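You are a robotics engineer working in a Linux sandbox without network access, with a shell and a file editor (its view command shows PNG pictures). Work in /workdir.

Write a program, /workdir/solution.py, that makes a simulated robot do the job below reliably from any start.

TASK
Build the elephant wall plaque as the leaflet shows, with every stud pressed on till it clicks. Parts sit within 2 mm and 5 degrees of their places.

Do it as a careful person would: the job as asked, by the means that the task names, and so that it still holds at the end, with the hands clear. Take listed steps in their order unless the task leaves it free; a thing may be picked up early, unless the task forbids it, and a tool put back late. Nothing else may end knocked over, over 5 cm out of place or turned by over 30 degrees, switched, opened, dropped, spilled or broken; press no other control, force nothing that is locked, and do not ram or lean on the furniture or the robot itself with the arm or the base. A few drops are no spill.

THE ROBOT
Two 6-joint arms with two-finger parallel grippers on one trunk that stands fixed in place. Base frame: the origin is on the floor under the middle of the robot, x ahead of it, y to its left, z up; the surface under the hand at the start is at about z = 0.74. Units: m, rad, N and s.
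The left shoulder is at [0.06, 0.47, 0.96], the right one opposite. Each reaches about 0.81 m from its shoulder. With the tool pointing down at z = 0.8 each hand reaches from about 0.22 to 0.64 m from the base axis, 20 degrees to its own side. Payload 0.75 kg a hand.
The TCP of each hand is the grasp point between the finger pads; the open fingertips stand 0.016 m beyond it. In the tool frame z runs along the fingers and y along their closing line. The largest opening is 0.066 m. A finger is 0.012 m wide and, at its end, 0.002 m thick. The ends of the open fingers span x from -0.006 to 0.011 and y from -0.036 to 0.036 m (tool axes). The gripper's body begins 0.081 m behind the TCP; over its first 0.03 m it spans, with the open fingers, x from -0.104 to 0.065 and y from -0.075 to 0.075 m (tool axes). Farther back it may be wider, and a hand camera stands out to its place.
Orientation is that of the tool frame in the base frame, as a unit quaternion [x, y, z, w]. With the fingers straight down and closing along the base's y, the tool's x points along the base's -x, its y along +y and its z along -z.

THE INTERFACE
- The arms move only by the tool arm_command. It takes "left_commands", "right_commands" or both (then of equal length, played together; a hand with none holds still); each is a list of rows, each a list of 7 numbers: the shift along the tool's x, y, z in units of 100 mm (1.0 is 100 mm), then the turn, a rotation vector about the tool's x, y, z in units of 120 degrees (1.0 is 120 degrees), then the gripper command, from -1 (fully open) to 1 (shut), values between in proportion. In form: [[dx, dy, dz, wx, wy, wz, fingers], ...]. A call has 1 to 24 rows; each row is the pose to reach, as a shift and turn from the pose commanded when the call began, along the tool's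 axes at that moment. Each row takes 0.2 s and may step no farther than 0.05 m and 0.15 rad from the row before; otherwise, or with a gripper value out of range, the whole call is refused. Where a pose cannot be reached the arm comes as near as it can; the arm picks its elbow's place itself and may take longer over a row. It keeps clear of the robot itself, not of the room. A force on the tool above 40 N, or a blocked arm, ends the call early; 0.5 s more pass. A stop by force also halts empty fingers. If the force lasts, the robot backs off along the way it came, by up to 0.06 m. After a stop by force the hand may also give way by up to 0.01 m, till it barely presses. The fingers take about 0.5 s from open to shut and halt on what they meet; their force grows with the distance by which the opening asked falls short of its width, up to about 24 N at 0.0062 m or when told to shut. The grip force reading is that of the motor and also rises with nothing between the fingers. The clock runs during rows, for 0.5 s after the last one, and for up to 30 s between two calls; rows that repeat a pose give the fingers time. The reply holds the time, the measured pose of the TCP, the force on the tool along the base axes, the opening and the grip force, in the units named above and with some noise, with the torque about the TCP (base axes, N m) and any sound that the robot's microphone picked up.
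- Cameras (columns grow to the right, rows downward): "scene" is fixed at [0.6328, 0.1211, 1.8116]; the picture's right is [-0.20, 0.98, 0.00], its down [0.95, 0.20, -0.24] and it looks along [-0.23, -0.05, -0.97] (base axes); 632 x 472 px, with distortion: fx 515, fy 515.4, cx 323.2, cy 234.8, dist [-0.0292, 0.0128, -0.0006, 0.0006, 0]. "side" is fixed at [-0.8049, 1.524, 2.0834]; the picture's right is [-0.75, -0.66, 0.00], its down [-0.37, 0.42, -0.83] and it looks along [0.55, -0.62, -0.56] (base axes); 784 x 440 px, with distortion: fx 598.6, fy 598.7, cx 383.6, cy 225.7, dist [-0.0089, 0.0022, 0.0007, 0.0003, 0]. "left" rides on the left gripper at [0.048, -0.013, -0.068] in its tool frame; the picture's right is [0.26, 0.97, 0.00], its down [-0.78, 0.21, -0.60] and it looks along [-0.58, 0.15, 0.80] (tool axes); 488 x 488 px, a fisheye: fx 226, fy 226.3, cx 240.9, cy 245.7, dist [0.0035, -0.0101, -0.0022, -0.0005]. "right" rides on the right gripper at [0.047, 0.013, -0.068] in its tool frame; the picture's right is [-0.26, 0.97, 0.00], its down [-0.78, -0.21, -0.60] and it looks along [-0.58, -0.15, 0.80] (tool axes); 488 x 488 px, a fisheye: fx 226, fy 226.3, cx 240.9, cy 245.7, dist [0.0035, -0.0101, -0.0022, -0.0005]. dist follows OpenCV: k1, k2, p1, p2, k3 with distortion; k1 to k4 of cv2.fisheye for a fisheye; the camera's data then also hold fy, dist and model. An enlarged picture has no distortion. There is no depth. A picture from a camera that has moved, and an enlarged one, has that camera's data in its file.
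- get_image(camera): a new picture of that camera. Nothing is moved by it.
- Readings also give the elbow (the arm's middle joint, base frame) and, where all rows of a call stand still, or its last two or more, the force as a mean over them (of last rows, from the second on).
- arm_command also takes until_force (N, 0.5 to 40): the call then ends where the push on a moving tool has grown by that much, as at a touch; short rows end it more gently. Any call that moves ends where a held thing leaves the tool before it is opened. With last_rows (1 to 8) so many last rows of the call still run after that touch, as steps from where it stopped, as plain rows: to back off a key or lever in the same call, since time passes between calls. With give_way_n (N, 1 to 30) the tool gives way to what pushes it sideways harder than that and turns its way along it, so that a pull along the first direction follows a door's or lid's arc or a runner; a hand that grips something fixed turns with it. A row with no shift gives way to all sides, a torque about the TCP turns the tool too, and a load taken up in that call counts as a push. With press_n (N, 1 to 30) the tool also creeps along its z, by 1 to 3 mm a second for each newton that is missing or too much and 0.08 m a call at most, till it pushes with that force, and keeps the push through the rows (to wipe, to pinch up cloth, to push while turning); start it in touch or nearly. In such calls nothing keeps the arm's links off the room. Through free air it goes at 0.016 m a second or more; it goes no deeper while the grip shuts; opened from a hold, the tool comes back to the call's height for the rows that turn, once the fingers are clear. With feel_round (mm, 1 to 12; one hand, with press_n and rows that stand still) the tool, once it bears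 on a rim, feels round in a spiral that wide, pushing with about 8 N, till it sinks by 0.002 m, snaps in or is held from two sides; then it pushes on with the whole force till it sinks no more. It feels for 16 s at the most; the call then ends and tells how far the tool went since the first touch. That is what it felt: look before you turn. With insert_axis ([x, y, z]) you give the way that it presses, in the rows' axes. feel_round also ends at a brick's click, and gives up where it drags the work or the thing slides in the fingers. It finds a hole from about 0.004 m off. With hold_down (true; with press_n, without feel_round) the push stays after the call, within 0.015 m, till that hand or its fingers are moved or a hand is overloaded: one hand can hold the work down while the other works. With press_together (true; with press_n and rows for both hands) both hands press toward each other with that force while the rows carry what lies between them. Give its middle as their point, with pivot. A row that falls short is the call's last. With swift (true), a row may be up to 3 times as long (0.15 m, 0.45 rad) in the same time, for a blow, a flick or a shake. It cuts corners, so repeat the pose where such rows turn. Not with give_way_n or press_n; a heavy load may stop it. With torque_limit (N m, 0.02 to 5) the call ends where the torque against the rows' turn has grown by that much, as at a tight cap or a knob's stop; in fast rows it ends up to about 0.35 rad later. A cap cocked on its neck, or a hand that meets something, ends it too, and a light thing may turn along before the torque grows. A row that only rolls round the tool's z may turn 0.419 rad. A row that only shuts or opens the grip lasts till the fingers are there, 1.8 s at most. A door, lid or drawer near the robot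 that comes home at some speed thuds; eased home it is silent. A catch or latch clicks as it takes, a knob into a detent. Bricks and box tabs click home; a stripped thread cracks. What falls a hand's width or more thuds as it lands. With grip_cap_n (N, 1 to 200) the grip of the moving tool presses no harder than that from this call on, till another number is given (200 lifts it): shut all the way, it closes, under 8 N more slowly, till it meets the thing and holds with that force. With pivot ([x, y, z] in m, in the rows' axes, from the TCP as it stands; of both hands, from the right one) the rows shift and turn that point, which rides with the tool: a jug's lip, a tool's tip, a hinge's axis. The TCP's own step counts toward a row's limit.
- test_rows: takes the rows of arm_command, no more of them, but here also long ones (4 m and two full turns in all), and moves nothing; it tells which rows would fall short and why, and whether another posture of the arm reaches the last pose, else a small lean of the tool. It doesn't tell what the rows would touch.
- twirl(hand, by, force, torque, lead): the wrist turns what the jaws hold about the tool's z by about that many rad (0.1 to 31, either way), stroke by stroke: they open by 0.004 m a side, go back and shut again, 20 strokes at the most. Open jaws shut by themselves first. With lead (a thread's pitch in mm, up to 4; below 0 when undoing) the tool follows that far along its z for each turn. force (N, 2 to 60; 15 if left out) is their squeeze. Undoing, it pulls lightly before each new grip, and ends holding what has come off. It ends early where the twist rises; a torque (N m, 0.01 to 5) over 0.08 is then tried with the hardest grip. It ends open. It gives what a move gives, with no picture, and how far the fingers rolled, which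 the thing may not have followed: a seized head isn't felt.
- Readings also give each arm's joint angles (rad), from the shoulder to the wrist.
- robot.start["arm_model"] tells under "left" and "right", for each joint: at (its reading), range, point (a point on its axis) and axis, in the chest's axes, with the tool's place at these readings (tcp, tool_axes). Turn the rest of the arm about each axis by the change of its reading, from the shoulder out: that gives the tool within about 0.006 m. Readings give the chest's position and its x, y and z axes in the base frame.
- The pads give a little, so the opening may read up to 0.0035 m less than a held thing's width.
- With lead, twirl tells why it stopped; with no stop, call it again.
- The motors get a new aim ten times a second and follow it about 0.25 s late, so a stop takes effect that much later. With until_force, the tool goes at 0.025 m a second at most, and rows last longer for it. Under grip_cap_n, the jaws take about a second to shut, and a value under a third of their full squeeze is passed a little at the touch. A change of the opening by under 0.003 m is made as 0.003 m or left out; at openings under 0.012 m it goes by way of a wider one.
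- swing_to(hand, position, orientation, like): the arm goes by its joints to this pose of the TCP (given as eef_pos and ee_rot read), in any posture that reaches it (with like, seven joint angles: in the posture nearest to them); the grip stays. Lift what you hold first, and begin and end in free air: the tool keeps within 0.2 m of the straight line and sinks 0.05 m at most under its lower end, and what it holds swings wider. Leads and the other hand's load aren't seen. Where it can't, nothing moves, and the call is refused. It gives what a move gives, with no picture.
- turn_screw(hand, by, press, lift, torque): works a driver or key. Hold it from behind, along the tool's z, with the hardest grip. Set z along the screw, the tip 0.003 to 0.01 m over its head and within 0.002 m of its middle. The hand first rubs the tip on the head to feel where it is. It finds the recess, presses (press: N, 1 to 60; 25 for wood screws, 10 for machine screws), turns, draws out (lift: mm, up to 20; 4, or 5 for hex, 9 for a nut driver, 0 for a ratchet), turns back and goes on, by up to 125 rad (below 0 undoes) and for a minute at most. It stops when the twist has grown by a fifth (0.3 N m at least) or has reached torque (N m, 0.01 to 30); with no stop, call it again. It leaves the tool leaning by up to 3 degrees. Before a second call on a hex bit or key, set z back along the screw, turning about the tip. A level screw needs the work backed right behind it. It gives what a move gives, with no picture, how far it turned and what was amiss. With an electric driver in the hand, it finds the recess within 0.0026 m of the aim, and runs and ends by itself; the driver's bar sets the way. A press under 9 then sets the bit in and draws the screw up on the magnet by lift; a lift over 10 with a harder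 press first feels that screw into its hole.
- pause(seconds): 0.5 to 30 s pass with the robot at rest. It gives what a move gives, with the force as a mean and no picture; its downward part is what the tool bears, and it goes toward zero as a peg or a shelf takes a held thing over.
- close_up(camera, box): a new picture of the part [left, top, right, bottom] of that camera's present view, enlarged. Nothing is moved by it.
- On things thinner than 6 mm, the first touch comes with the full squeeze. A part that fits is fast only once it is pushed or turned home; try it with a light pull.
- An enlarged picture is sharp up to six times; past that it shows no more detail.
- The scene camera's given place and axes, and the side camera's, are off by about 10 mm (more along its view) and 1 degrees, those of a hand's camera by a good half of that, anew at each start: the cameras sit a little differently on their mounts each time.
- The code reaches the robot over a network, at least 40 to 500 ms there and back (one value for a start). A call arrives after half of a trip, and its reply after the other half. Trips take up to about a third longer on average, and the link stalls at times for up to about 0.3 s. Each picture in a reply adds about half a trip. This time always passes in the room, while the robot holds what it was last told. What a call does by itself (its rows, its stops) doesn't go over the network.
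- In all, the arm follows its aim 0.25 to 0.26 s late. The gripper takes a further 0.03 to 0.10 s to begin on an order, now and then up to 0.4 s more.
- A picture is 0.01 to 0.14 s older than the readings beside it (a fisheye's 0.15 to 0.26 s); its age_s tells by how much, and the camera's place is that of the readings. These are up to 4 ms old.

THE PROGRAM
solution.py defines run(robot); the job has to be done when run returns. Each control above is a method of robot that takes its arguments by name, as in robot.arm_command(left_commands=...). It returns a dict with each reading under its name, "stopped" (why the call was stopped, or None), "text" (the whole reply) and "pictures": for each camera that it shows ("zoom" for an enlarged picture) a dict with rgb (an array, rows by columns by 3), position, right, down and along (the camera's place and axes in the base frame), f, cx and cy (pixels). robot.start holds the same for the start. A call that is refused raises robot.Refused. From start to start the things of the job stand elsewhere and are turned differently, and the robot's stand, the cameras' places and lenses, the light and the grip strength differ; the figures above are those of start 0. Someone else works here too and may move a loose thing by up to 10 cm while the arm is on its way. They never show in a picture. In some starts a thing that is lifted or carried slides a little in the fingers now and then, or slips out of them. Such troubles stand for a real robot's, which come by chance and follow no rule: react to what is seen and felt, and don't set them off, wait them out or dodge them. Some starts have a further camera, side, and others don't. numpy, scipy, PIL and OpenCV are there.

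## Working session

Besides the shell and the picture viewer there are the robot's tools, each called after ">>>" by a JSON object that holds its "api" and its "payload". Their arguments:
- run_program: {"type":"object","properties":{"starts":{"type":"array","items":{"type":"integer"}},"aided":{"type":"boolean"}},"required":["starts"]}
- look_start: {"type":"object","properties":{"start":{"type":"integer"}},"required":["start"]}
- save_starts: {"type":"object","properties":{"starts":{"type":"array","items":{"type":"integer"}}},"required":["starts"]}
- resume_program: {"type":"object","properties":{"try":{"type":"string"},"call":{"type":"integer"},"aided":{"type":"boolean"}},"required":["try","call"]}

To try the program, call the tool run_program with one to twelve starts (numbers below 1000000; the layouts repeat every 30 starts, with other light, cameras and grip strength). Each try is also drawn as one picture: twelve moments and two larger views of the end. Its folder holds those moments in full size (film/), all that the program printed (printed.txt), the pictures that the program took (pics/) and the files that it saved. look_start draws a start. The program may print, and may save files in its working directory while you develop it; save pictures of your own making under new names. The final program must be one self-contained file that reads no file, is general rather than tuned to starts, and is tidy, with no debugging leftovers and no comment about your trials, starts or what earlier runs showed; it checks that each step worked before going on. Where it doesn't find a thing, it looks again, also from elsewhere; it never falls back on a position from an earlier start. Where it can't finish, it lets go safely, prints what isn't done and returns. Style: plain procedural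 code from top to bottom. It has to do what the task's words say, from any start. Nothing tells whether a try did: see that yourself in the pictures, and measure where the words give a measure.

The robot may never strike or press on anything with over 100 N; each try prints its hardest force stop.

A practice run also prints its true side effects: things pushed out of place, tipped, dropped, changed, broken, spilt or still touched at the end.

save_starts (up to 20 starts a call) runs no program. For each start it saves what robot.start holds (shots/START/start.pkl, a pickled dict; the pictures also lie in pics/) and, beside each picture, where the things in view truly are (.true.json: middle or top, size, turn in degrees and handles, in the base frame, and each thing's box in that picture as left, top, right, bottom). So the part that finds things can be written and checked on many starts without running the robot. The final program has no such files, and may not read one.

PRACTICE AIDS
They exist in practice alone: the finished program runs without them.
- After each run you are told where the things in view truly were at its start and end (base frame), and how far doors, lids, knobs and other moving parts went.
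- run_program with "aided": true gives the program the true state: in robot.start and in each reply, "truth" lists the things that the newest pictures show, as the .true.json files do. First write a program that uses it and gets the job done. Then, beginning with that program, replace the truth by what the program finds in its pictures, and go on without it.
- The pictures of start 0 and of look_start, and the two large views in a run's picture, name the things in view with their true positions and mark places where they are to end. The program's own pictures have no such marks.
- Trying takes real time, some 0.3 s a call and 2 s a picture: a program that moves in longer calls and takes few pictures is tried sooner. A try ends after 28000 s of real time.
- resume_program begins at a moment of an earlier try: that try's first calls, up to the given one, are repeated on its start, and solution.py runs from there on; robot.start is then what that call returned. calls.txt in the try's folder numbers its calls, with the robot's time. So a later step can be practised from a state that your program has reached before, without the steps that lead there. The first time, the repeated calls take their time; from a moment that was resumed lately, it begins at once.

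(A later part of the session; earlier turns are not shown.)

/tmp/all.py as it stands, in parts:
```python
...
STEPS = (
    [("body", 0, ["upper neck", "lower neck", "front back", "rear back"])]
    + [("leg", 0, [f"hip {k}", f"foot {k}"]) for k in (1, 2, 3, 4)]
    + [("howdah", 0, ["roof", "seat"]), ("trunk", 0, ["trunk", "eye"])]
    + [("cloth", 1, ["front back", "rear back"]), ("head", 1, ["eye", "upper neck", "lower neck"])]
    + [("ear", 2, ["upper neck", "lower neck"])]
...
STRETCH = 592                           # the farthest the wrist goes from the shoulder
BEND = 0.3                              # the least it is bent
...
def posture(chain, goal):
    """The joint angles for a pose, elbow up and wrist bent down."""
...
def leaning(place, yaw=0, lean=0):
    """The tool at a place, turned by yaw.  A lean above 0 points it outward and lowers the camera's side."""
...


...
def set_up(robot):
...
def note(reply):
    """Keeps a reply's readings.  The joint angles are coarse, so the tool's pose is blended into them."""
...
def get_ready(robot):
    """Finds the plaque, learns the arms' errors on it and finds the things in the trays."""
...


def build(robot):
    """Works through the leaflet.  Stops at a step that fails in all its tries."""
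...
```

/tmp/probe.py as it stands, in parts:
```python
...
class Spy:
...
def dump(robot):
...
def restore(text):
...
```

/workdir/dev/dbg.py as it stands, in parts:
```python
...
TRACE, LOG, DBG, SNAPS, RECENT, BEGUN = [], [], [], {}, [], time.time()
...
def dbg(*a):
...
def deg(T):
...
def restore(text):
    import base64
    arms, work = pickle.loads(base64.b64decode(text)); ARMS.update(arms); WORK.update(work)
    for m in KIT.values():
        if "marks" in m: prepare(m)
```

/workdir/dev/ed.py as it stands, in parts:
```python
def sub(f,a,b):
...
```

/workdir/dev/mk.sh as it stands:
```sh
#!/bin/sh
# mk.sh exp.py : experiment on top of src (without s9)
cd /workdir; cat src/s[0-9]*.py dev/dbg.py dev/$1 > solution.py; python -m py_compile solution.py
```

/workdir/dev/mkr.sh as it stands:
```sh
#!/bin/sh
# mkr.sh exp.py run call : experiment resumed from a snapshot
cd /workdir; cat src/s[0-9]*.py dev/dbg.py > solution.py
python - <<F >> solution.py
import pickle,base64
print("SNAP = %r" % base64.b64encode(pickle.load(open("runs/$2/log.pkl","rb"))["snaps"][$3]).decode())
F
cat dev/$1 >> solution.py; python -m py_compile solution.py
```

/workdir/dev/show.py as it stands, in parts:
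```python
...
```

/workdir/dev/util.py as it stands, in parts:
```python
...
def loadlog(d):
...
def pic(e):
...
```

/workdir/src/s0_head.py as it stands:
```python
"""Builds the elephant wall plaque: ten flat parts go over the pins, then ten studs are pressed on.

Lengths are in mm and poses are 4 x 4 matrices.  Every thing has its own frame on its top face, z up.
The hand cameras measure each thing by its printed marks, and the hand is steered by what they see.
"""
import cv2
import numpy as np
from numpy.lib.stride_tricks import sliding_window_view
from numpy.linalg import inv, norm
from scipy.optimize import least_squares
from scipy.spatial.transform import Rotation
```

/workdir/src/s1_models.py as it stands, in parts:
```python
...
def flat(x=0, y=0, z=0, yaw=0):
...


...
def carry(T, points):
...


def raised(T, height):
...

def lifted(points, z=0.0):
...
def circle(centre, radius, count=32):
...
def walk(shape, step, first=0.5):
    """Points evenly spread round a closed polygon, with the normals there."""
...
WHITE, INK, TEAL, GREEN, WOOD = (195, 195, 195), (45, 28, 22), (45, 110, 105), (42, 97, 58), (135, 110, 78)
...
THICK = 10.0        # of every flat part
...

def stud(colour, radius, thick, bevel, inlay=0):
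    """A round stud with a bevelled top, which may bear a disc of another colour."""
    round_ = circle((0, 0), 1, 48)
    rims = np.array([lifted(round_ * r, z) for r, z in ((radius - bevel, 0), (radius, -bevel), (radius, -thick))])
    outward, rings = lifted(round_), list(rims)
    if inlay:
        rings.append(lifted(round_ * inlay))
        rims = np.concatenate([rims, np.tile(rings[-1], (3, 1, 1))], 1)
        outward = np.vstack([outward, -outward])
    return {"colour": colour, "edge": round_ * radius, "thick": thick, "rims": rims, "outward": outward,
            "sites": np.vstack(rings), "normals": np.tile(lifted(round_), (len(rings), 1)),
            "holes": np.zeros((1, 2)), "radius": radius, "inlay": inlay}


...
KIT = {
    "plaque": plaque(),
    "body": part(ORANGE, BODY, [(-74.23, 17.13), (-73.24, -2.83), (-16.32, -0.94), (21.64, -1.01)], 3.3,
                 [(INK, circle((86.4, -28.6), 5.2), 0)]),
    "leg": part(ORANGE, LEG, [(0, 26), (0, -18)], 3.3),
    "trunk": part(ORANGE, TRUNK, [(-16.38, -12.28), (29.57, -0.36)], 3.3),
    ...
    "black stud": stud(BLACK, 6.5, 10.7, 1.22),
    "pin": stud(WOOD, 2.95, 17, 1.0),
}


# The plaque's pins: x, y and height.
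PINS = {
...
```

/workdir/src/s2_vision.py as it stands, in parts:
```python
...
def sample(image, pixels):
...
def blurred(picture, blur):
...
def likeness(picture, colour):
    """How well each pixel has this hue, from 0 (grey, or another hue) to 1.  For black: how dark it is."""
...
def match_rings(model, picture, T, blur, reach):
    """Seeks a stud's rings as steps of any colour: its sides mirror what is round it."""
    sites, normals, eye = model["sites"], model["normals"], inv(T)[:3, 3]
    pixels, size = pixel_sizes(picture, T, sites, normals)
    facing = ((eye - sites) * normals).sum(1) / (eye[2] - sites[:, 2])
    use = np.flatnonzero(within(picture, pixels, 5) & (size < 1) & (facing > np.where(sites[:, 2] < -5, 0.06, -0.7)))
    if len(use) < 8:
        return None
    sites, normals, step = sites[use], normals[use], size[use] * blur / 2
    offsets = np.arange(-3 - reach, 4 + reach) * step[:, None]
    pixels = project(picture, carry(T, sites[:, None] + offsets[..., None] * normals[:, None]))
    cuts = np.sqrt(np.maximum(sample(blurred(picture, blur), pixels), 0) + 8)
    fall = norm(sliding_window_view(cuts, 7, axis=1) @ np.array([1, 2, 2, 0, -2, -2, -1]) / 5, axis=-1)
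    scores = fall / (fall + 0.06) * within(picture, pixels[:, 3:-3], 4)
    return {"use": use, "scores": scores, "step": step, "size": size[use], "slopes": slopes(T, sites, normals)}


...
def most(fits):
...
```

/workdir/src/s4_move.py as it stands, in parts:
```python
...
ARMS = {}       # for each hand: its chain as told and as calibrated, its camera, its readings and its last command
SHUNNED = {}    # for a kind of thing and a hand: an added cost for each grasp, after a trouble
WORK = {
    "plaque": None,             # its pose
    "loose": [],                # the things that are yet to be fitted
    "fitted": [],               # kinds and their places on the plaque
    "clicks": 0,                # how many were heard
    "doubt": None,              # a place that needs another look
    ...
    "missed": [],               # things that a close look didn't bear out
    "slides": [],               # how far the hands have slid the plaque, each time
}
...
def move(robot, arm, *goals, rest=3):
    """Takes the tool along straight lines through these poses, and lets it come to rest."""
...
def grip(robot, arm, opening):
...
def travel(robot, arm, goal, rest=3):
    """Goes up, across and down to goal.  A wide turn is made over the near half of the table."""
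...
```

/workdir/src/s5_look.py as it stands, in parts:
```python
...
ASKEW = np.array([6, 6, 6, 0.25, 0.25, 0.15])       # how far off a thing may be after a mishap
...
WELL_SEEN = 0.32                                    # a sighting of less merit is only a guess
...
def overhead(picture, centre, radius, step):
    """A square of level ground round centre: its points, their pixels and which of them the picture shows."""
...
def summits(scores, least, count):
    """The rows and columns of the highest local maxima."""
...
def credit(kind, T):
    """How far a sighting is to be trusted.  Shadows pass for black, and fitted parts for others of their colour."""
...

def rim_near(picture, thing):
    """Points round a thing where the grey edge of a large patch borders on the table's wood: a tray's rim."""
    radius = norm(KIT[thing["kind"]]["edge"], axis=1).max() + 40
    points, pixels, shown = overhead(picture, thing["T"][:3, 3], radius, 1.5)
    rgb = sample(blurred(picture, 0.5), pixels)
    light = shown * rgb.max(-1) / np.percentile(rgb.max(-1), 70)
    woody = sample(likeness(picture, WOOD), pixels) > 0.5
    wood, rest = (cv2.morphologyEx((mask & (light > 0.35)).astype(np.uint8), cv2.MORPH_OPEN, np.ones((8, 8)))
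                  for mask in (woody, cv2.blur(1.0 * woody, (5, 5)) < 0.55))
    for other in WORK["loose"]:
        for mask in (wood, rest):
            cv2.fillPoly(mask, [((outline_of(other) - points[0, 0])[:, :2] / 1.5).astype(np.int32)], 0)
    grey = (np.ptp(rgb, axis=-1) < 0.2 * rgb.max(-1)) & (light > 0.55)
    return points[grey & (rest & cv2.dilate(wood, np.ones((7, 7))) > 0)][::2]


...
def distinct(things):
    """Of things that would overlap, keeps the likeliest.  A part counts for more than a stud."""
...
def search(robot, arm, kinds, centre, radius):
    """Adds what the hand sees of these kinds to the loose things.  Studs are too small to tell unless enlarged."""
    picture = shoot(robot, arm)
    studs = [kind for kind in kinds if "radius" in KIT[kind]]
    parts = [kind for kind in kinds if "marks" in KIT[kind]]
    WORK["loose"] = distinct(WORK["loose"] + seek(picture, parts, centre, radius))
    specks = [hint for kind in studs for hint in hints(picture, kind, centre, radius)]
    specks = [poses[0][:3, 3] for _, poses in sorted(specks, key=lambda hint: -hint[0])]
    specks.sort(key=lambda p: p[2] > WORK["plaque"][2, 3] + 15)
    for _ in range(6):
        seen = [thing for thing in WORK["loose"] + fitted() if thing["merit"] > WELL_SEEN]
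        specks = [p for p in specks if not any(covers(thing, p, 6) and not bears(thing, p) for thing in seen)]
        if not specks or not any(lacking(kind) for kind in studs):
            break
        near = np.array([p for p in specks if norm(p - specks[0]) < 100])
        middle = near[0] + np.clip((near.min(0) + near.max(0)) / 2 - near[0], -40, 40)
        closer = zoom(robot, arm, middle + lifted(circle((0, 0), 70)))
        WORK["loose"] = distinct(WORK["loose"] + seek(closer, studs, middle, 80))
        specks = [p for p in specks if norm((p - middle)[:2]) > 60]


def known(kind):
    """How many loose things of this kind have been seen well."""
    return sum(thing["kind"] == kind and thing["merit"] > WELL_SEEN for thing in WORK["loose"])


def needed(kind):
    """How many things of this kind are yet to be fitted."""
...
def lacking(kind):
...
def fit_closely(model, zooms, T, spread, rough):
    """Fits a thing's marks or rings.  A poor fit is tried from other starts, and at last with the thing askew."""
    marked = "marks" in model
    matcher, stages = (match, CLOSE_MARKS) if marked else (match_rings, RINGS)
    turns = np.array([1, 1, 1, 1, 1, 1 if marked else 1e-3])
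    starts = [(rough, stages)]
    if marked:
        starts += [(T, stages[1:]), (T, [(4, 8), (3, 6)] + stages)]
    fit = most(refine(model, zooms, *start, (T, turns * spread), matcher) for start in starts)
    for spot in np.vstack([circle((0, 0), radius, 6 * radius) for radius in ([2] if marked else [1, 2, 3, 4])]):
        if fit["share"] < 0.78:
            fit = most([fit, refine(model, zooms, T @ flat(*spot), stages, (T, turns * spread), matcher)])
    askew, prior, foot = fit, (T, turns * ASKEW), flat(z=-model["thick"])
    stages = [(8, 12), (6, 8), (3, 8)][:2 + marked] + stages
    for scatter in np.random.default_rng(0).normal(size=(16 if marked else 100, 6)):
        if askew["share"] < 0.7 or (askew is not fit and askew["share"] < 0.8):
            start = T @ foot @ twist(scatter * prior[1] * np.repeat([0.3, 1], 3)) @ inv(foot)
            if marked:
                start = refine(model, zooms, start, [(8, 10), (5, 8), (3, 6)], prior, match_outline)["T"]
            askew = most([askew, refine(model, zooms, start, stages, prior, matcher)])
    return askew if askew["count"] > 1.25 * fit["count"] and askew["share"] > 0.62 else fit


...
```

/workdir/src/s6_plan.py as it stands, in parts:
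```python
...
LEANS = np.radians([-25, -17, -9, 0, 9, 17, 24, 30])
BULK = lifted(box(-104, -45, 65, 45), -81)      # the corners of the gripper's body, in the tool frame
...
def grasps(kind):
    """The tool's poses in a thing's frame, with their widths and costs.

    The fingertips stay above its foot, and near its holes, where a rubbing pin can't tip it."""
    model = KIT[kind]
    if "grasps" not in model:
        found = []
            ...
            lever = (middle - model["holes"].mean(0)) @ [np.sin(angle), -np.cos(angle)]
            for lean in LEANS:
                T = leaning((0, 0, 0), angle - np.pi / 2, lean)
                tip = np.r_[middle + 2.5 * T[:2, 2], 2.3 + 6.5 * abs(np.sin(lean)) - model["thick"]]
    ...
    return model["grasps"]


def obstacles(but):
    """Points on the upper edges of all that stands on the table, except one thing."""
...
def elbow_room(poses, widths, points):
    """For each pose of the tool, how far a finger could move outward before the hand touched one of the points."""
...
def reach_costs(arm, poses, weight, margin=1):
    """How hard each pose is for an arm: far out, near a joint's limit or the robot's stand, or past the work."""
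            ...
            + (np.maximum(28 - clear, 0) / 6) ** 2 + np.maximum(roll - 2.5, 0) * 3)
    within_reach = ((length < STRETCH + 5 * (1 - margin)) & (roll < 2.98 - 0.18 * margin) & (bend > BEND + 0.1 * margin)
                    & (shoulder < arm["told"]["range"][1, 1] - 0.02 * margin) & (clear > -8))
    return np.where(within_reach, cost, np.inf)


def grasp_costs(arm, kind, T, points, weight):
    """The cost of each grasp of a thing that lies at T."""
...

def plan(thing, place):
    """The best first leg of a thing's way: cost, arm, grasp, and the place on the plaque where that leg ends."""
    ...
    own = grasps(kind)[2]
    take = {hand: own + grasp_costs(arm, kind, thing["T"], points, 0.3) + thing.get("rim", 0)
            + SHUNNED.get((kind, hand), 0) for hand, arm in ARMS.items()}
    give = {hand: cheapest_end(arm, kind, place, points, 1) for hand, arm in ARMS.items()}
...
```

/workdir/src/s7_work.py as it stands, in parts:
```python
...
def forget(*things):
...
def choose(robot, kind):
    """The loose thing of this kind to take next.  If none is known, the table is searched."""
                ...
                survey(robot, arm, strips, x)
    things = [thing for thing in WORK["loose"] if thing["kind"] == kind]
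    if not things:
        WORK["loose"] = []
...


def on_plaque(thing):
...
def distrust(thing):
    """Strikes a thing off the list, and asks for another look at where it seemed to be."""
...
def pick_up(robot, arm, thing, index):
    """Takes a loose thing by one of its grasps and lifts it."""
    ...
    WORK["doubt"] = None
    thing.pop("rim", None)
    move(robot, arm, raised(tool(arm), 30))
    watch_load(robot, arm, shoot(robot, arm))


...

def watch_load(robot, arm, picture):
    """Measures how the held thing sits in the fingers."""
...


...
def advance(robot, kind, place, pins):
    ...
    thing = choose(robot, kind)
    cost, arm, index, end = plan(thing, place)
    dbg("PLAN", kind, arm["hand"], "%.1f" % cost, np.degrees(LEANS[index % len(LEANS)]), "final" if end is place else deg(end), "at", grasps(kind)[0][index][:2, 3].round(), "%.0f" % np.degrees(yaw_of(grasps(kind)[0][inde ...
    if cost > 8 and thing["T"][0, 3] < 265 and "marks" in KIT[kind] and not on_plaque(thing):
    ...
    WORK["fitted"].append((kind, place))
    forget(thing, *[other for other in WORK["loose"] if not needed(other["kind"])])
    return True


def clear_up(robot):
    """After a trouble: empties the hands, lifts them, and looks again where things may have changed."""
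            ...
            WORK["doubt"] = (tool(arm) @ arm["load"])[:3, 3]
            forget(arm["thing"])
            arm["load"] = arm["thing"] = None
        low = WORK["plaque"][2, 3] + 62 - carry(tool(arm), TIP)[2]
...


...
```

View /tmp/a.png

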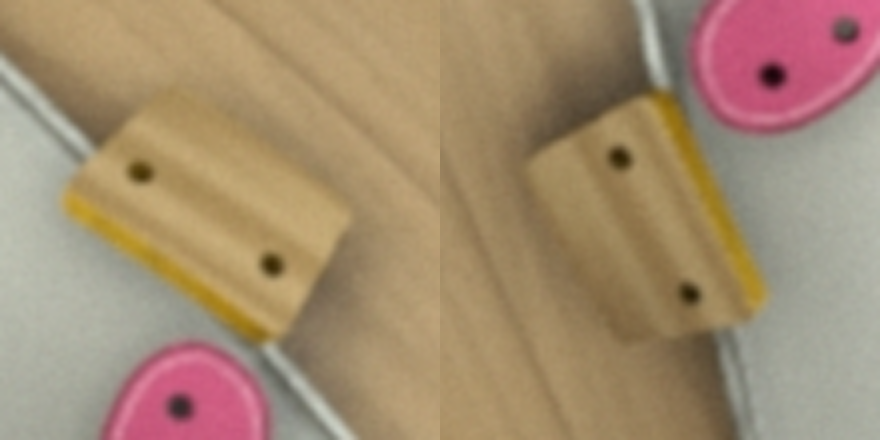

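```bash
cd /workdir; rm -rf /tmp/src_033; cp -r src /tmp/src_033; cd dev; cat > e_.py <<'E'
from ed import *
sub("s1_models.py",'''def stud(colour''','''def overturned(model):
    """A part that lies on its face: only the edges and the holes show in its bare wood."""
    holes, bore = model["holes"] * [-1, 1], circle((0, 0), 1, 16)
    edge, outward = walk(model["edge"][::-1] * [-1, 1], 2.0)
    rims = np.array([lifted(edge), lifted(edge, -THICK)])
    return {"colour": WOOD, "edge": edge, "thick": THICK, "holes": holes, "rims": rims, "outward": lifted(outward),
            "sites": np.vstack(list(rims) + [lifted(hole + 3.3 * bore) for hole in holes]),
            "normals": lifted(np.vstack([outward] * 2 + [bore] * len(holes))), "leans": np.radians([-35])}


def stud(colour''')
sub("s1_models.py",'''    "pin": stud(WOOD, 2.95, 17, 1.0),
}

''','''    "pin": stud(WOOD, 2.95, 17, 1.0),
}
OVER = "overturned "
KIT.update({OVER + kind: overturned(model) for kind, model in KIT.items() if "marks" in model and "holes" in model})
''')
sub("s2_vision.py",'''Seeks a stud's rings as steps of any colour: its sides mirror what is round it.''','''Seeks edges as steps of any colour: for a stud, whose sides mirror what is round it, and for bare wood.''')
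sub("s4_move.py",'''    "slides": [], ''','''    "dropped": set(),           # the kinds that have fallen out of the fingers
    "vacant": [],               # places off the plaque from which things were taken
    "slides": [], ''')
sub("s5_look.py",'''def rim_near(''','''def seek_overturned(robot, arm, picture, kind, centre, radius):
    """Finds an overturned part by two dark holes in bare wood, and tells by its edges which hole is which."""
    points, pixels, shown = overhead(picture, (*centre[:2], WORK["plaque"][2, 3] + 1), radius, 1.0)
    light = sample(blurred(picture, 0.5), pixels).max(-1).clip(1, 255)
    woody = cv2.blur(sample(likeness(picture, WOOD), pixels), (15, 15)) > 0.5
    dark = 1 - cv2.blur(light, (3, 3)) / cv2.morphologyEx(light, cv2.MORPH_CLOSE, np.ones((11, 11)))
    dots = [points[at] for at in summits(dark * (cv2.erode(1.0 * (woody & shown), np.ones((3, 3)))), 0.3, 10)]
    model, (first, last), found = KIT[kind], lifted(KIT[kind]["holes"][[0, -1]]), []
    pairs = [(a, b) for a, b in combinations(dots, 2) if abs(norm(b - a) / norm(last - first) - 1) < 0.15]
    dbg("overturned", len(dots), [(a.round(), b.round()) for a, b in pairs])  #D
    for a, b in pairs[:3]:
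        yaw = np.angle((b - a) @ [1, 1j, 0] / ((last - first) @ [1, 1j, 0]))
        poses = [flat(*(a + b) / 2, yaw + turn) @ flat(*-(first + last) / 2) for turn in (0, np.pi)]
        closer = zoom(robot, arm, np.vstack([carry(T, model["rims"][0]) for T in poses]))
        fit = most(fit_closely(model, [closer], T, ASKEW, T) for T in poses)
        closer["fit"] = (kind, fit); dbg(fit["count"], "%.2f" % fit["share"], deg(fit["T"]))  #D
        if fit["share"] > 0.6:
            found.append({"kind": kind, "T": fit["T"], "merit": fit["share"] * credit(kind, fit["T"])})
    return found


def rim_near(''')
sub("s0_head.py",'import cv2\n','from itertools import combinations\n\nimport cv2\n')
sub("s5_look.py",'''    specks = [hint for kind in studs''','''    for kind in parts:
        if kind in WORK["dropped"] and lacking(kind):
            WORK["loose"] = distinct(WORK["loose"] + seek_overturned(robot, arm, picture, OVER + kind, centre, radius))
    specks = [hint for kind in studs''')
sub("s5_look.py",'''thing["kind"] == kind and thing["merit"] > WELL_SEEN for''','''thing["kind"] in (kind, OVER + kind) and thing["merit"] > WELL_SEEN for''')
sub("s7_work.py",'''if not needed(other["kind"])])''','''if not needed(other["kind"].removeprefix(OVER))])''')
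sub("s5_look.py",'''    turns = np.array([1, 1, 1, 1, 1, 1 if marked else 1e-3])
    starts = [(rough, stages)]
    if marked:
''','''    turns = np.array([1, 1, 1, 1, 1, 1e-3 if "radius" in model else 1])
    starts = [(rough, stages)]
    if "radius" not in model:
''')
sub("s6_plan.py","            for lean in LEANS:\n","            for lean in model.get(\"leans\", LEANS):\n")
sub("s6_plan.py",'''def plan(thing, place):''','''def taking_costs(arm, thing, points):
    """The cost of each way to pick up a loose thing."""
    kind = thing["kind"]
    return (grasps(kind)[2] + grasp_costs(arm, kind, thing["T"], points, 0.3) + thing.get("rim", 0)
            + SHUNNED.get((kind, arm["hand"]), 0))


def plan(thing, place):''')
sub("s6_plan.py",'''    take = {hand: own + grasp_costs(arm, kind, thing["T"], points, 0.3) + thing.get("rim", 0)
            + SHUNNED.get((kind, hand), 0) for hand, arm in ARMS.items()}''','''    take = {hand: taking_costs(arm, thing, points) for hand, arm in ARMS.items()}''')
sub("s6_plan.py",'''    within_reach = ((length < STRETCH + 5 * (1 - margin)) & (roll < 2.98 - 0.18 * margin) & (bend > BEND + 0.1 * margin)
                    & (shoulder < arm["told"]["range"][1, 1] - 0.02 * margin) & (clear > -8))''','''    within_reach = ((length < STRETCH + 5 * (1 - margin)) & (roll < 2.98 - 0.18 * margin) & (bend > BEND + 0.1 * margin)
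                    & (shoulder < arm["told"]["range"][1, 1] - 0.02 * margin) & (clear > -8)
                    & (bulk[..., 2].min(1) > WORK["plaque"][2, 3]))''')
sub("s7_work.py",'''if thing["kind"] == kind]
    if not things''','''if thing["kind"] in (kind, OVER + kind)]
    if not things''')
sub("s7_work.py",'''    thing.pop("rim", None)
''','''    thing.pop("rim", None)
    if not on_plaque(thing):
        WORK["vacant"].append(thing["T"][:2, 3])
''')
sub("s7_work.py",'''def watch_load(''','''def turn_over(robot, thing):
    """Takes an overturned part with the hand leaning far, tips it well past upright and lets it topple face up."""
    points, spots = obstacles(thing), list(WORK["vacant"])
    costs = np.array([taking_costs(arm, thing, points) for arm in ARMS.values()])
    which, index = np.unravel_index(costs.argmin(), costs.shape)
    arm = list(ARMS.values())[which]
    dbg("TURN", arm["hand"], "%.1f" % costs.min(), deg(thing["T"]))  #D
    if not np.isfinite(costs.min()):
        distrust(thing)
        raise RuntimeError(f"no hand can take the {thing['kind']}")
    pick_up(robot, arm, thing, index)
    ends, crowds = [], []
    for yaw in np.radians(np.arange(0, 360, 10)):
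        T = leaning((0, 0, 0), yaw, np.radians(80))
        held = carry(T @ arm["load"], KIT[thing["kind"]]["rims"].reshape(-1, 3))
        height = WORK["plaque"][2, 3] + 6 - min(held[:, 2].min(), carry(T, BULK)[:, 2].min())
        ends += [flat(*spot - held[:, :2].mean(0), height) @ T for spot in spots]
        crowds += [max(0, 50 - norm(points[:, :2] - spot, axis=1).min()) / 10 for spot in spots]
    costs = reach_costs(arm, np.array(ends), 0.3) + crowds
    costs += np.where(elbow_room(np.array(ends), np.zeros(len(ends)), points) < 0, np.inf, 0)
    if not np.isfinite(costs.min()):
        raise RuntimeError(f"there is no room to turn the {thing['kind']}")
    end = ends[costs.argmin()]
    dbg("END %.1f" % costs.min(), end[:3, 3], end[:3, 2], posture(arm["true"], end))  #D
    above = leaning(end[:3, 3] + [0, 0, 70], np.arctan2(-end[0, 1], end[1, 1]))
    travel(robot, arm, above, rest=0)
    move(robot, arm, raised(end, 40), end)
    grip(robot, arm, 66)
    WORK["doubt"], arm["load"], arm["thing"] = end[:3, 3], None, None
    forget(thing)
    move(robot, arm, raised(end @ flat(z=-40), 20), raised(end @ flat(z=-40), 70), above)
    clear_up(robot)


def watch_load(''')
sub("s7_work.py",'''    cost, arm, index, end = plan(thing, place)
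''','''    if thing["kind"] != kind:
        turn_over(robot, thing)
        return False
    cost, arm, index, end = plan(thing, place)
''')
sub("s7_work.py",'''            forget(arm["thing"])
            arm["load"]''','''            WORK["dropped"].add(arm["thing"]["kind"])
            forget(arm["thing"])
            arm["load"]''')
E
python e_.py; sed -i 's/ARMS.update(arms); WORK.update(work)/ARMS.update(arms); WORK.update(work)/' dbg.py; cat > t_.py <<'E'
from util import *
L=loadlog("033_start49"); print(ARMS["left"]["told"]["range"], sorted(SNAPS))
class R: pass
def zoom(robot,arm,points): raise StopIteration
for i in (505,509,513,515,517,530,532,534,548,550):
    e=L[i-1]
    if e["name"]!="get_image": continue
    p=pic(e); WORK["plaque"]=e["plaque"]; c=(p["pose"]@inv(ARMS[e["args"]["camera"]]["camera"]))[:3,3]
    try: seek_overturned(None,None,p,OVER+"cloth",c,380)
    except StopIteration: pass
    print(i,DBG[-1])
E
python t_.py; grep -n "" ../runs/033_start49/calls.txt | sed -n '483,502p' | cut -c1-100
```

```text
[[-3.05  3.05]
 [-1.82  1.22]
 [ 0.03  3.11]
 [-3.05  3.05]
 [-1.83  2.2 ]
 [-3.05  3.05]] [83, 175, 230, 284, 339, 376, 442, 485]
483:483 610.3 s arm_command
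484:484 610.4 s get_image
485:485 610.6 s close_up
486:486 616.3 s arm_command
487:487 617.9 s arm_command
488:488 618.0 s get_image
489:489 618.1 s close_up
490:490 619.9 s arm_command
491:491 620.0 s get_image
492:492 620.2 s close_up
493:493 621.3 s arm_command
494:494 622.5 s arm_command
495:495 623.5 s arm_command
496:496 624.9 s arm_command
497:497 626.5 s arm_command
498:498 626.6 s get_image
499:499 626.8 s close_up
500:500 629.2 s arm_command
501:501 630.2 s arm_command
502:502 631.2 s arm_commandTraceback (most recent call last):
  File "/workdir/dev/t_.py", line 9, in <module>
    try: seek_overturned(None,None,p,OVER+"cloth",c,380)
         ~~~~~~~~~~~~~~~^^^^^^^^^^^^^^^^^^^^^^^^^^^^^^^^
  File "/workdir/src/s5_look.py", line 256, in seek_overturned
    closer = zoom(robot, arm, np.vstack([carry(T, model["rims"][0]) for T in poses]))
  File "/workdir/src/s5_look.py", line 29, in zoom
    pixels = project(arm["lens"], carry(inv(tool(arm) @ arm["camera"]), points))
                     ~~~^^^^^^^^
TypeError: 'NoneType' object is not subscriptable
```

```bash
cd /workdir/dev; sed -i 's/^for i in (505/import util; util.zoom=zoom\nfor i in (505/' t_.py; python t_.py; cat > x_.py <<'E'
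def run(robot):
    robot = Spy(robot)
    try:
        restore(SNAP)
        note(robot.start)
        arm = ARMS["left"]; arm["aim"] = arm["q"]; arm["opening"] = 0
        thing = [t for t in WORK["loose"] if t["kind"] == "cloth"][0]
        arm["thing"], arm["load"] = thing, flat(z=10)
        WORK["vacant"] = [thing["T"][:2, 3], np.array([218., 461]), np.array([323., 514])]
        clear_up(robot)
        del STEPS[8:]
        build(robot)
    except BaseException as e:
        import traceback; print(traceback.format_exc()[-600:])
    finally:
        dump(robot)
E
sh mkr.sh x_.py 033_start49 485
```

```text
[[-3.05  3.05]
 [-1.82  1.22]
 [ 0.03  3.11]
 [-3.05  3.05]
 [-1.83  2.2 ]
 [-3.05  3.05]] [83, 175, 230, 284, 339, 376, 442, 485]
505 [0] overturned 10 [(array([476., 418., 758.]), array([471., 456., 758.]))]
509 [0] overturned 10 [(array([475., 418., 758.]), array([470., 458., 758.]))]
513 [0] overturned 10 [(array([475., 419., 758.]), array([470., 459., 758.]))]
515 [0] overturned 8 [(array([471., 454., 758.]), array([476., 416., 758.]))]
517 [0] overturned 7 [(array([153., 455., 758.]), array([154., 496., 758.]))]
530 [0] overturned 10 []
532 [0] overturned 10 [(array([473., 417., 758.]), array([466., 455., 758.])), (array([473., 417., 758.]), array([501., 445., 758.])), (array([466., 455., 758.]), array([501., 445., 758.])), (array([466., 455., 758.]), array([475., 488., 758.])), (array([501., 445., 758.]), array([474., 471., 758.]))]
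534 [0] overturned 4 []
548 [0] overturned 10 [(array([272., 323., 758.]), array([234., 326., 758.])), (array([474., 460., 758.]), array([477., 420., 758.]))]
550 [0] overturned 5 []
```

>>> {"api": "resume_program", "payload": {"try": "033_start49", "call": 500, "aided": true}}

```text
start 49: the program ran to its end; ended at 747 s after 75 calls; force stops 0; side effects: none; picture: runs/034_start49/film.png
truly, at the start (base frame, m): elephant plaque middle [0.366, 0.116, 0.765], turned -99.0 degrees; elephant body middle [0.218, 0.461, 0.75], turned -95.0 degrees; elephant trunk middle [0.323, 0.514, 0.75], turned -95.0 degrees; red howdah middle [0.456, -0.152, 0.75], turned -96.0 degrees; elephant head middle [0.312, 0.39, 0.75], turned -95.0 degrees; saddle cloth middle [0.54, 0.42, 0.745], turned 59.0 degrees; elephant ear middle [0.438, 0.403, 0.75], turned -75.0 degrees; elephant leg middle [0.263, -0.115, 0.75], turned -96.0 degrees; elephant leg middle [0.258, -0.171, 0.75], turned -96.0 degrees; elephant leg middle [0.252, -0.227, 0.75], turned -96.0 degrees; elephant leg middle [0.247, -0.282, 0.75], turned -96.0 degrees; mirror stud middle [0.403, -0.108, 0.75], turned -126.0 degrees; mirror stud middle [0.373, -0.192, 0.75], turned 146.0 degrees; mirror stud middle [0.438, -0.208, 0.75], turned -43.0 degrees; mirror stud middle [0.373, -0.26, 0.75], turned -96.0 degrees; mirror stud middle [0.369, -0.302, 0.75], turned -96.0 degrees
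truly, at the end (base frame, m): elephant plaque middle [0.366, 0.116, 0.765], turned -99.0 degrees; elephant body middle [0.366, 0.077, 0.758], turned -99.0 degrees; elephant trunk middle [0.407, 0.208, 0.758], turned -99.0 degrees; red howdah middle [0.423, 0.067, 0.758], turned -98.0 degrees; elephant head middle [0.313, 0.389, 0.75], turned -95.0 degrees; saddle cloth middle [0.373, 0.075, 0.768], turned -99.0 degrees; elephant ear middle [0.437, 0.403, 0.75], turned -74.0 degrees; elephant leg middle [0.324, 0.152, 0.758], turned -108.0 degrees; elephant leg middle [0.317, 0.111, 0.758], turned -101.0 degrees; elephant leg middle [0.311, 0.068, 0.758], turned -97.0 degrees; elephant leg middle [0.307, 0.028, 0.758], turned -89.0 degrees; mirror stud middle [0.403, -0.108, 0.75], turned -126.0 degrees; mirror stud middle [0.373, -0.192, 0.75], turned 146.0 degrees; mirror stud middle [0.438, -0.208, 0.75], turned -43.0 degrees; mirror stud middle [0.373, -0.26, 0.75], turned -96.0 degrees; mirror stud middle [0.369, -0.302, 0.75], turned -96.0 degrees
```

```bash
cd /workdir; head -24 runs/034_start49/dbg.txt | cut -c1-190; cd dev; S=260 python show.py 034_start49 1-38 5
```

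```text
[5] overturned 6 [(array([470., 457., 758.]), array([475., 418., 758.]))]
[6] 120 0.87 [478.  437.3 763.4  -9.6  14.7 -80. ]
[6] look round [441.18 416.57 757.19] ear0.85 hea0.66 ove0.87 yel0.84 yel0.78 yel0.77 yel0.73 mir0.69 mir0.68 mir0.66 mir0.60 mir0.52 bla0.46
[6] TURN left 6.1 [478.  437.3 763.4  -9.6  14.7 -80. ]
[11] measure overturned cloth outline 77 0.78 [-0.5 -0.4 -0.2 -0.1 -0.1 -0.1] lines 120 0.92 [-0.5 -0.4 -0.3 -0.1  0.1 -0. ]
[14] measure overturned cloth outline 74 0.75 [-0.1  0.2  0.1 -0.1 -0.1 -0.1] lines 114 0.87 [-0.   0.3  0.  -0.2  0.  -0.1]
[22] sink s466 19.3/4.1/3 14.4/5.8/3 12.2/5.3/2 10.3/1.8/0 9.7/0.5/0 8.8/1.6/2 7.6/0.9/2 2.1/0.7/3 0.4/0.7/2
[23] picked overturned cloth left 0.4 width 42.6/43.7
[26] measure overturned cloth outline 72 0.73 [ 0.3  0.4 -0.6 -1.6 -2.2  0.6] lines 116 0.89 [ 0.5  0.5 -0.5 -2.2 -0.9  0.3]
[26] END 0.0 [521.67 400.47 813.14] [ 0.34  0.93 -0.17] [ 0.54  0.99  1.45 -1.28  1.57  2.45]
[38] look round [521.67 400.47 757.19] ear0.85 clo0.75 hea0.66 yel0.84 yel0.78 yel0.77 yel0.73 mir0.69 mir0.68 mir0.66 mir0.60 mir0.52 bla0.46
[38] PLAN cloth left 1.1 -25.0 final at [-3. -0.] 0
[43] measure cloth outline 96 1.00 [ 0.9  0.4 -3.8 -0.1 -0.2  0.1] lines 563 0.83 [ 0.8  0.3 -5.4  0.  -0.   0. ]
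[46] measure cloth outline 96 1.00 [-0.   0.4  1.2 -0.3 -0.3  0.1] lines 562 0.83 [-0.1  0.2  0.1  0.   0.   0. ]
[50] TIME 365 cpu 5 mem 214
[53] sink s454 19.0/4.2/3 15.5/6.5/2 13.0/4.8/3 10.0/1.6/1 8.4/0.5/-0 8.4/0.7/1 5.5/1.3/2 -0.4/1.3/3
[54] picked cloth left -0.4 width 42.6/43.7
[57] measure cloth outline 90 0.94 [ 0.  -0.6  1.2 -0.7 -0.4 -0.1] lines 548 0.80 [ 0.  -0.7  0.5  0.   0.1 -0. ]
[60] plaque 658 0.65 [ 0.2 -0.1 -0.1  0.   0.1 -0.1] sd [0.11 0.14 0.09]
[61] measure cloth outline 86 0.90 [ 0.   0.2  0.6 -0.9 -0.3  0.1] lines 562 0.83 [-0.   0.1 -0.2 -0.  -0.  -0. ]
[61] overhang 0.0
[63] plaque 658 0.62 [-0.2 -0.3  0.2 -0.   0.   0. ] sd [0.08 0.11 0.08]
[64] measure cloth outline 85 0.89 [ 0.1 -0.2  0.9 -0.6 -0.4  0.1] lines 561 0.82 [ 0.  -0.2 -0.  -0.  -0.  -0. ]
[64] lined up [-0.7  2.4 24.4  0.3  0.2 -0. ]
```

View /tmp/a.png

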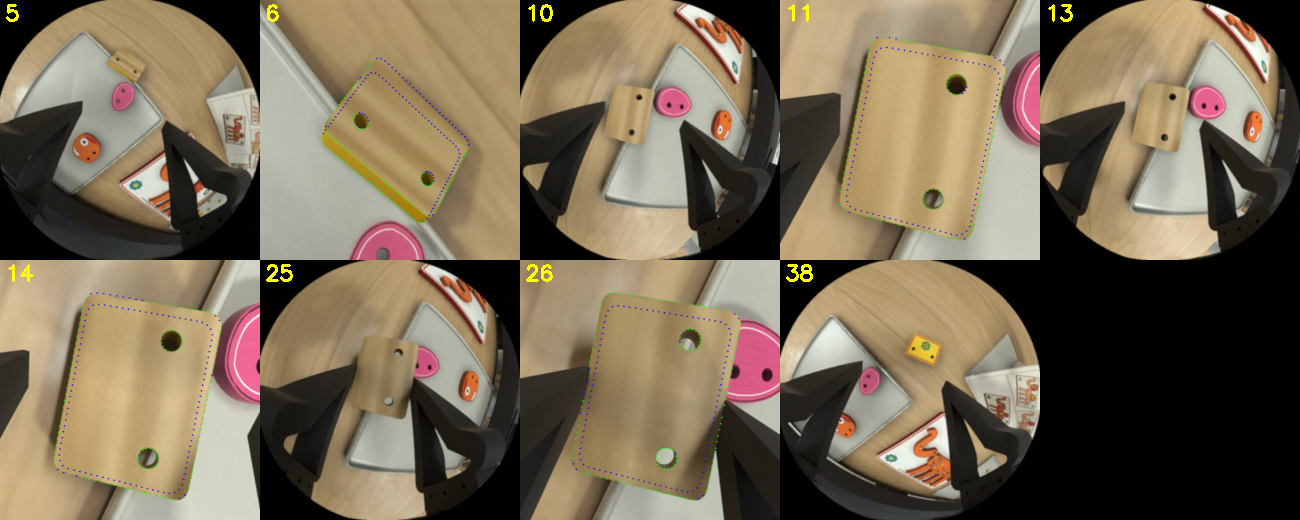

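```bash
cd /workdir/dev; cat > x_.py <<'E'
def run(robot):
    robot = Spy(robot)
    try:
        set_up(robot); get_ready(robot)
        for kind in ("ear", "howdah", "leg", "head", "trunk", "cloth", "body"):
            try:
                things = [t for t in WORK["loose"] if t["kind"] == kind]
                thing = max(things, key=lambda t: t["T"][0, 3] * (t["merit"] > 0.5))
                KIT[kind]["leans"] = np.radians([-35]); KIT[kind].pop("grasps", None); SHUNNED.clear()
                WORK["dropped"].add(kind); thing["rim"] = 0; WORK["vacant"] = [thing["T"][:2, 3]]
                dbg("EXP over", kind)
                try: turn_over(robot, thing)
                finally: del KIT[kind]["leans"]; KIT[kind].pop("grasps", None); SHUNNED.clear()
            except RuntimeError as e:
                dbg("EXP no flip", e); clear_up(robot); continue
            for k in range(4):
                try:
                    if k and not any(t["kind"] == OVER + kind for t in WORK["loose"]): choose(robot, kind)
                    things = [t for t in WORK["loose"] if t["kind"] == OVER + kind]
                    dbg("EXP found", len(things), "lacking", lacking(kind))
                    if not things and not lacking(kind): break
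                    if things: turn_over(robot, max(things, key=lambda t: t["merit"]))
                except RuntimeError as e:
                    dbg("EXP trouble", e); clear_up(robot)
    except BaseException as e:
        import traceback; print(traceback.format_exc()[-600:])
    finally:
        dump(robot)
E
sh mk.sh x_.py
```

```text
(no output)
```

>>> {"api": "run_program", "payload": {"starts": [74,46,61,63], "aided": true}}

```text
start 74: the program ran to its end; ended at 739 s after 400 calls; force stops 0; side effects: none; picture: runs/035_start74/film.png
truly, at the start (base frame, m): elephant plaque middle [0.39, 0.177, 0.765], turned 81.0 degrees; elephant body middle [0.245, 0.49, 0.75], turned -90.0 degrees; elephant trunk middle [0.345, 0.552, 0.75], turned -90.0 degrees; red howdah middle [0.458, -0.095, 0.75], turned -86.0 degrees; elephant head middle [0.345, 0.428, 0.75], turned -90.0 degrees; saddle cloth middle [0.588, 0.431, 0.745], turned 29.0 degrees; elephant ear middle [0.447, 0.464, 0.75], turned -124.0 degrees; elephant leg middle [0.262, -0.091, 0.75], turned -86.0 degrees; elephant leg middle [0.266, -0.147, 0.75], turned -86.0 degrees; elephant leg middle [0.27, -0.203, 0.75], turned -86.0 degrees; elephant leg middle [0.274, -0.259, 0.75], turned -86.0 degrees; mirror stud middle [0.434, -0.148, 0.75], turned 148.0 degrees; mirror stud middle [0.353, -0.136, 0.75], turned -91.0 degrees; mirror stud middle [0.391, -0.171, 0.75], turned -86.0 degrees; mirror stud middle [0.394, -0.215, 0.75], turned -86.0 degrees; mirror stud middle [0.397, -0.257, 0.75], turned -86.0 degrees
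truly, at the end (base frame, m): elephant plaque middle [0.39, 0.177, 0.765], turned 81.0 degrees; elephant body middle [0.245, 0.49, 0.75], turned -90.0 degrees; elephant trunk middle [0.316, 0.175, 0.758], turned -129.0 degrees; red howdah middle [0.456, -0.133, 0.75], turned -111.0 degrees; elephant head middle [0.336, 0.287, 0.758], turned -128.0 degrees; saddle cloth middle [0.584, 0.454, 0.745], turned 12.0 degrees; elephant ear middle [0.452, 0.493, 0.75], turned -110.0 degrees; elephant leg middle [0.262, -0.091, 0.75], turned -86.0 degrees; elephant leg middle [0.266, -0.147, 0.75], turned -86.0 degrees; elephant leg middle [0.27, -0.203, 0.75], turned -86.0 degrees; elephant leg middle [0.288, 0.076, 0.758], turned -158.0 degrees; mirror stud middle [0.427, -0.158, 0.75], turned 165.0 degrees; mirror stud middle [0.353, -0.136, 0.75], turned -91.0 degrees; mirror stud middle [0.391, -0.171, 0.75], turned -86.0 degrees; mirror stud middle [0.394, -0.215, 0.75], turned -86.0 degrees; mirror stud middle [0.397, -0.257, 0.75], turned -86.0 degrees

start 46: the program ran to its end; ended at 211 s after 125 calls; force stops 0; side effects: none; picture: runs/035_start46/film.png
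truly, at the start (base frame, m): elephant plaque middle [0.501, 0.037, 0.765], turned -6.0 degrees; elephant body middle [0.359, 0.352, 0.75], turned -92.0 degrees; elephant trunk middle [0.461, 0.411, 0.75], turned -92.0 degrees; red howdah middle [0.595, -0.169, 0.75], turned -43.0 degrees; elephant head middle [0.457, 0.287, 0.75], turned -92.0 degrees; saddle cloth middle [0.569, 0.374, 0.75], turned 71.0 degrees; elephant ear middle [0.704, 0.35, 0.745], turned 30.0 degrees; elephant leg middle [0.379, -0.164, 0.75], turned 58.0 degrees; elephant leg middle [0.41, -0.228, 0.75], turned -89.0 degrees; elephant leg middle [0.411, -0.284, 0.75], turned -89.0 degrees; elephant leg middle [0.412, -0.34, 0.75], turned -89.0 degrees; mirror stud middle [0.592, -0.27, 0.75], turned 112.0 degrees; mirror stud middle [0.525, -0.199, 0.75], turned 161.0 degrees; mirror stud middle [0.44, -0.153, 0.75], turned -105.0 degrees; mirror stud middle [0.535, -0.303, 0.75], turned -89.0 degrees; mirror stud middle [0.536, -0.345, 0.75], turned -89.0 degrees
truly, at the end (base frame, m): elephant plaque middle [0.501, 0.037, 0.765], turned -6.0 degrees; elephant body middle [0.359, 0.352, 0.75], turned -92.0 degrees; elephant trunk middle [0.461, 0.411, 0.75], turned -92.0 degrees; red howdah middle [0.389, -0.037, 0.758], turned 33.0 degrees; elephant head middle [0.457, 0.287, 0.75], turned -92.0 degrees; saddle cloth middle [0.569, 0.374, 0.75], turned 71.0 degrees; elephant ear middle [0.38, 0.136, 0.758], turned -64.0 degrees; elephant leg middle [0.379, -0.164, 0.75], turned 58.0 degrees; elephant leg middle [0.41, -0.228, 0.75], turned -89.0 degrees; elephant leg middle [0.411, -0.284, 0.75], turned -89.0 degrees; elephant leg middle [0.412, -0.34, 0.75], turned -89.0 degrees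; mirror stud middle [0.592, -0.27, 0.75], turned 112.0 degrees; mirror stud middle [0.525, -0.199, 0.75], turned 161.0 degrees; mirror stud middle [0.44, -0.153, 0.75], turned -105.0 degrees; mirror stud middle [0.535, -0.303, 0.75], turned -89.0 degrees; mirror stud middle [0.536, -0.345, 0.75], turned -89.0 degrees
^^^^^^^^^^^^^^^^^^^^^^^^^^^
  File "solution.py", line 794, in travel
    move(robot, arm, *[T for before, T in zip(way, way[1:]) if T is goal or norm(gap(before, T)) > 2], rest=rest)
    ~~~~^^^^^^^^^^^^^^^^^^^^^^^^^^^^^^^^^^^^^^^^^^^^^^^^^^^^^^^^^^^^^^^^^^^^^^^^^^^^^^^^^^^^^^^^^^^^^^^^^^^^^^^^^
  File "solution.py", line 682, in move
    raise RuntimeError(f"the {arm['hand']} arm didn't get to its goal ({stopped or 'it went astray'})")
RuntimeError: the right arm didn't get to its goal (stopped in row 15 (right hand): the held thing left the tool; the commanded pose is now the measured one)

start 61: the program ran to its end; ended at 542 s after 327 calls; force stops 0; side effects: none; picture: runs/035_start61/film.png
truly, at the start (base frame, m): elephant plaque middle [0.391, 0.117, 0.765], turned 102.0 degrees; elephant body middle [0.336, 0.442, 0.75], turned -89.0 degrees; elephant trunk middle [0.435, 0.506, 0.75], turned -89.0 degrees; red howdah middle [0.553, -0.132, 0.75], turned -89.0 degrees; elephant head middle [0.438, 0.382, 0.75], turned -89.0 degrees; saddle cloth middle [0.531, 0.483, 0.75], turned -112.0 degrees; elephant ear middle [0.691, 0.377, 0.745], turned -16.0 degrees; elephant leg middle [0.358, -0.119, 0.75], turned -89.0 degrees; elephant leg middle [0.345, -0.166, 0.75], turned -89.0 degrees; elephant leg middle [0.36, -0.231, 0.75], turned -89.0 degrees; elephant leg middle [0.361, -0.287, 0.75], turned -89.0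 degrees; mirror stud middle [0.481, -0.118, 0.75], turned -89.0 degrees; mirror stud middle [0.482, -0.161, 0.75], turned -89.0 degrees; mirror stud middle [0.515, -0.209, 0.75], turned -80.0 degrees; mirror stud middle [0.484, -0.249, 0.75], turned -89.0 degrees; mirror stud middle [0.485, -0.291, 0.75], turned -89.0 degrees
truly, at the end (base frame, m): elephant plaque middle [0.483, 0.105, 0.765], turned 96.0 degrees; elephant body middle [0.335, 0.441, 0.75], turned -89.0 degrees; elephant trunk middle [0.442, 0.483, 0.75], turned -103.0 degrees; red howdah middle [0.409, -0.021, 0.758], turned 6.0 degrees; elephant head middle [0.398, 0.212, 0.758], turned -54.0 degrees; saddle cloth middle [0.513, 0.454, 0.75], turned 45.0 degrees; elephant ear middle [0.691, 0.377, 0.745], turned -16.0 degrees; elephant leg middle [0.358, -0.119, 0.75], turned -89.0 degrees; elephant leg middle [0.345, -0.166, 0.75], turned -89.0 degrees; elephant leg middle [0.36, -0.231, 0.75], turned -89.0 degrees; elephant leg middle [0.391, -0.32, 0.756], turned 39.0 degrees; mirror stud middle [0.481, -0.117, 0.75], turned -89.0 degrees; mirror stud middle [0.482, -0.161, 0.75], turned -89.0 degrees; mirror stud middle [0.515, -0.209, 0.75], turned -80.0 degrees; mirror stud middle [0.484, -0.249, 0.75], turned -89.0 degrees; mirror stud middle [0.485, -0.291, 0.75], turned -89.0 degrees

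start 63: the program ran to its end; ended at 649 s after 382 calls; force stops 0; side effects: none; picture: runs/035_start63/film.png
truly, at the start (base frame, m): elephant plaque middle [0.397, 0.086, 0.765], turned -95.0 degrees; elephant body middle [0.292, 0.418, 0.75], turned -89.0 degrees; elephant trunk middle [0.391, 0.481, 0.75], turned -89.0 degrees; red howdah middle [0.493, -0.192, 0.75], turned -88.0 degrees; elephant head middle [0.393, 0.357, 0.75], turned -89.0 degrees; saddle cloth middle [0.502, 0.376, 0.75], turned -64.0 degrees; elephant ear middle [0.657, 0.392, 0.745], turned -152.0 degrees; elephant leg middle [0.298, -0.181, 0.75], turned -88.0 degrees; elephant leg middle [0.299, -0.237, 0.75], turned -88.0 degrees; elephant leg middle [0.301, -0.293, 0.75], turned -88.0 degrees; elephant leg middle [0.303, -0.349, 0.75], turned -88.0 degrees; mirror stud middle [0.421, -0.178, 0.75], turned -88.0 degrees; mirror stud middle [0.434, -0.224, 0.75], turned -61.0 degrees; mirror stud middle [0.466, -0.267, 0.75], turned -26.0 degrees; mirror stud middle [0.425, -0.31, 0.75], turned -88.0 degrees; mirror stud middle [0.427, -0.352, 0.75], turned -88.0 degrees
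truly, at the end (base frame, m): elephant plaque middle [0.397, 0.086, 0.765], turned -95.0 degrees; elephant body middle [0.475, 0.151, 0.758], turned -96.0 degrees; elephant trunk middle [0.401, 0.54, 0.757], turned 53.0 degrees; red howdah middle [0.5, -0.213, 0.75], turned 19.0 degrees; elephant head middle [0.332, 0.165, 0.758], turned 54.0 degrees; saddle cloth middle [0.499, 0.408, 0.75], turned 96.0 degrees; elephant ear middle [0.352, 0.223, 0.758], turned 84.0 degrees; elephant leg middle [0.298, -0.181, 0.75], turned -88.0 degrees; elephant leg middle [0.299, -0.237, 0.75], turned -88.0 degrees; elephant leg middle [0.301, -0.293, 0.75], turned -88.0 degrees; elephant leg middle [0.299, -0.039, 0.758], turned -156.0 degrees; mirror stud middle [0.421, -0.178, 0.75], turned -88.0 degrees; mirror stud middle [0.434, -0.224, 0.75], turned -61.0 degrees; mirror stud middle [0.466, -0.268, 0.75], turned -26.0 degrees; mirror stud middle [0.425, -0.31, 0.75], turned -88.0 degrees; mirror stud middle [0.427, -0.352, 0.75], turned -88.0 degrees
```

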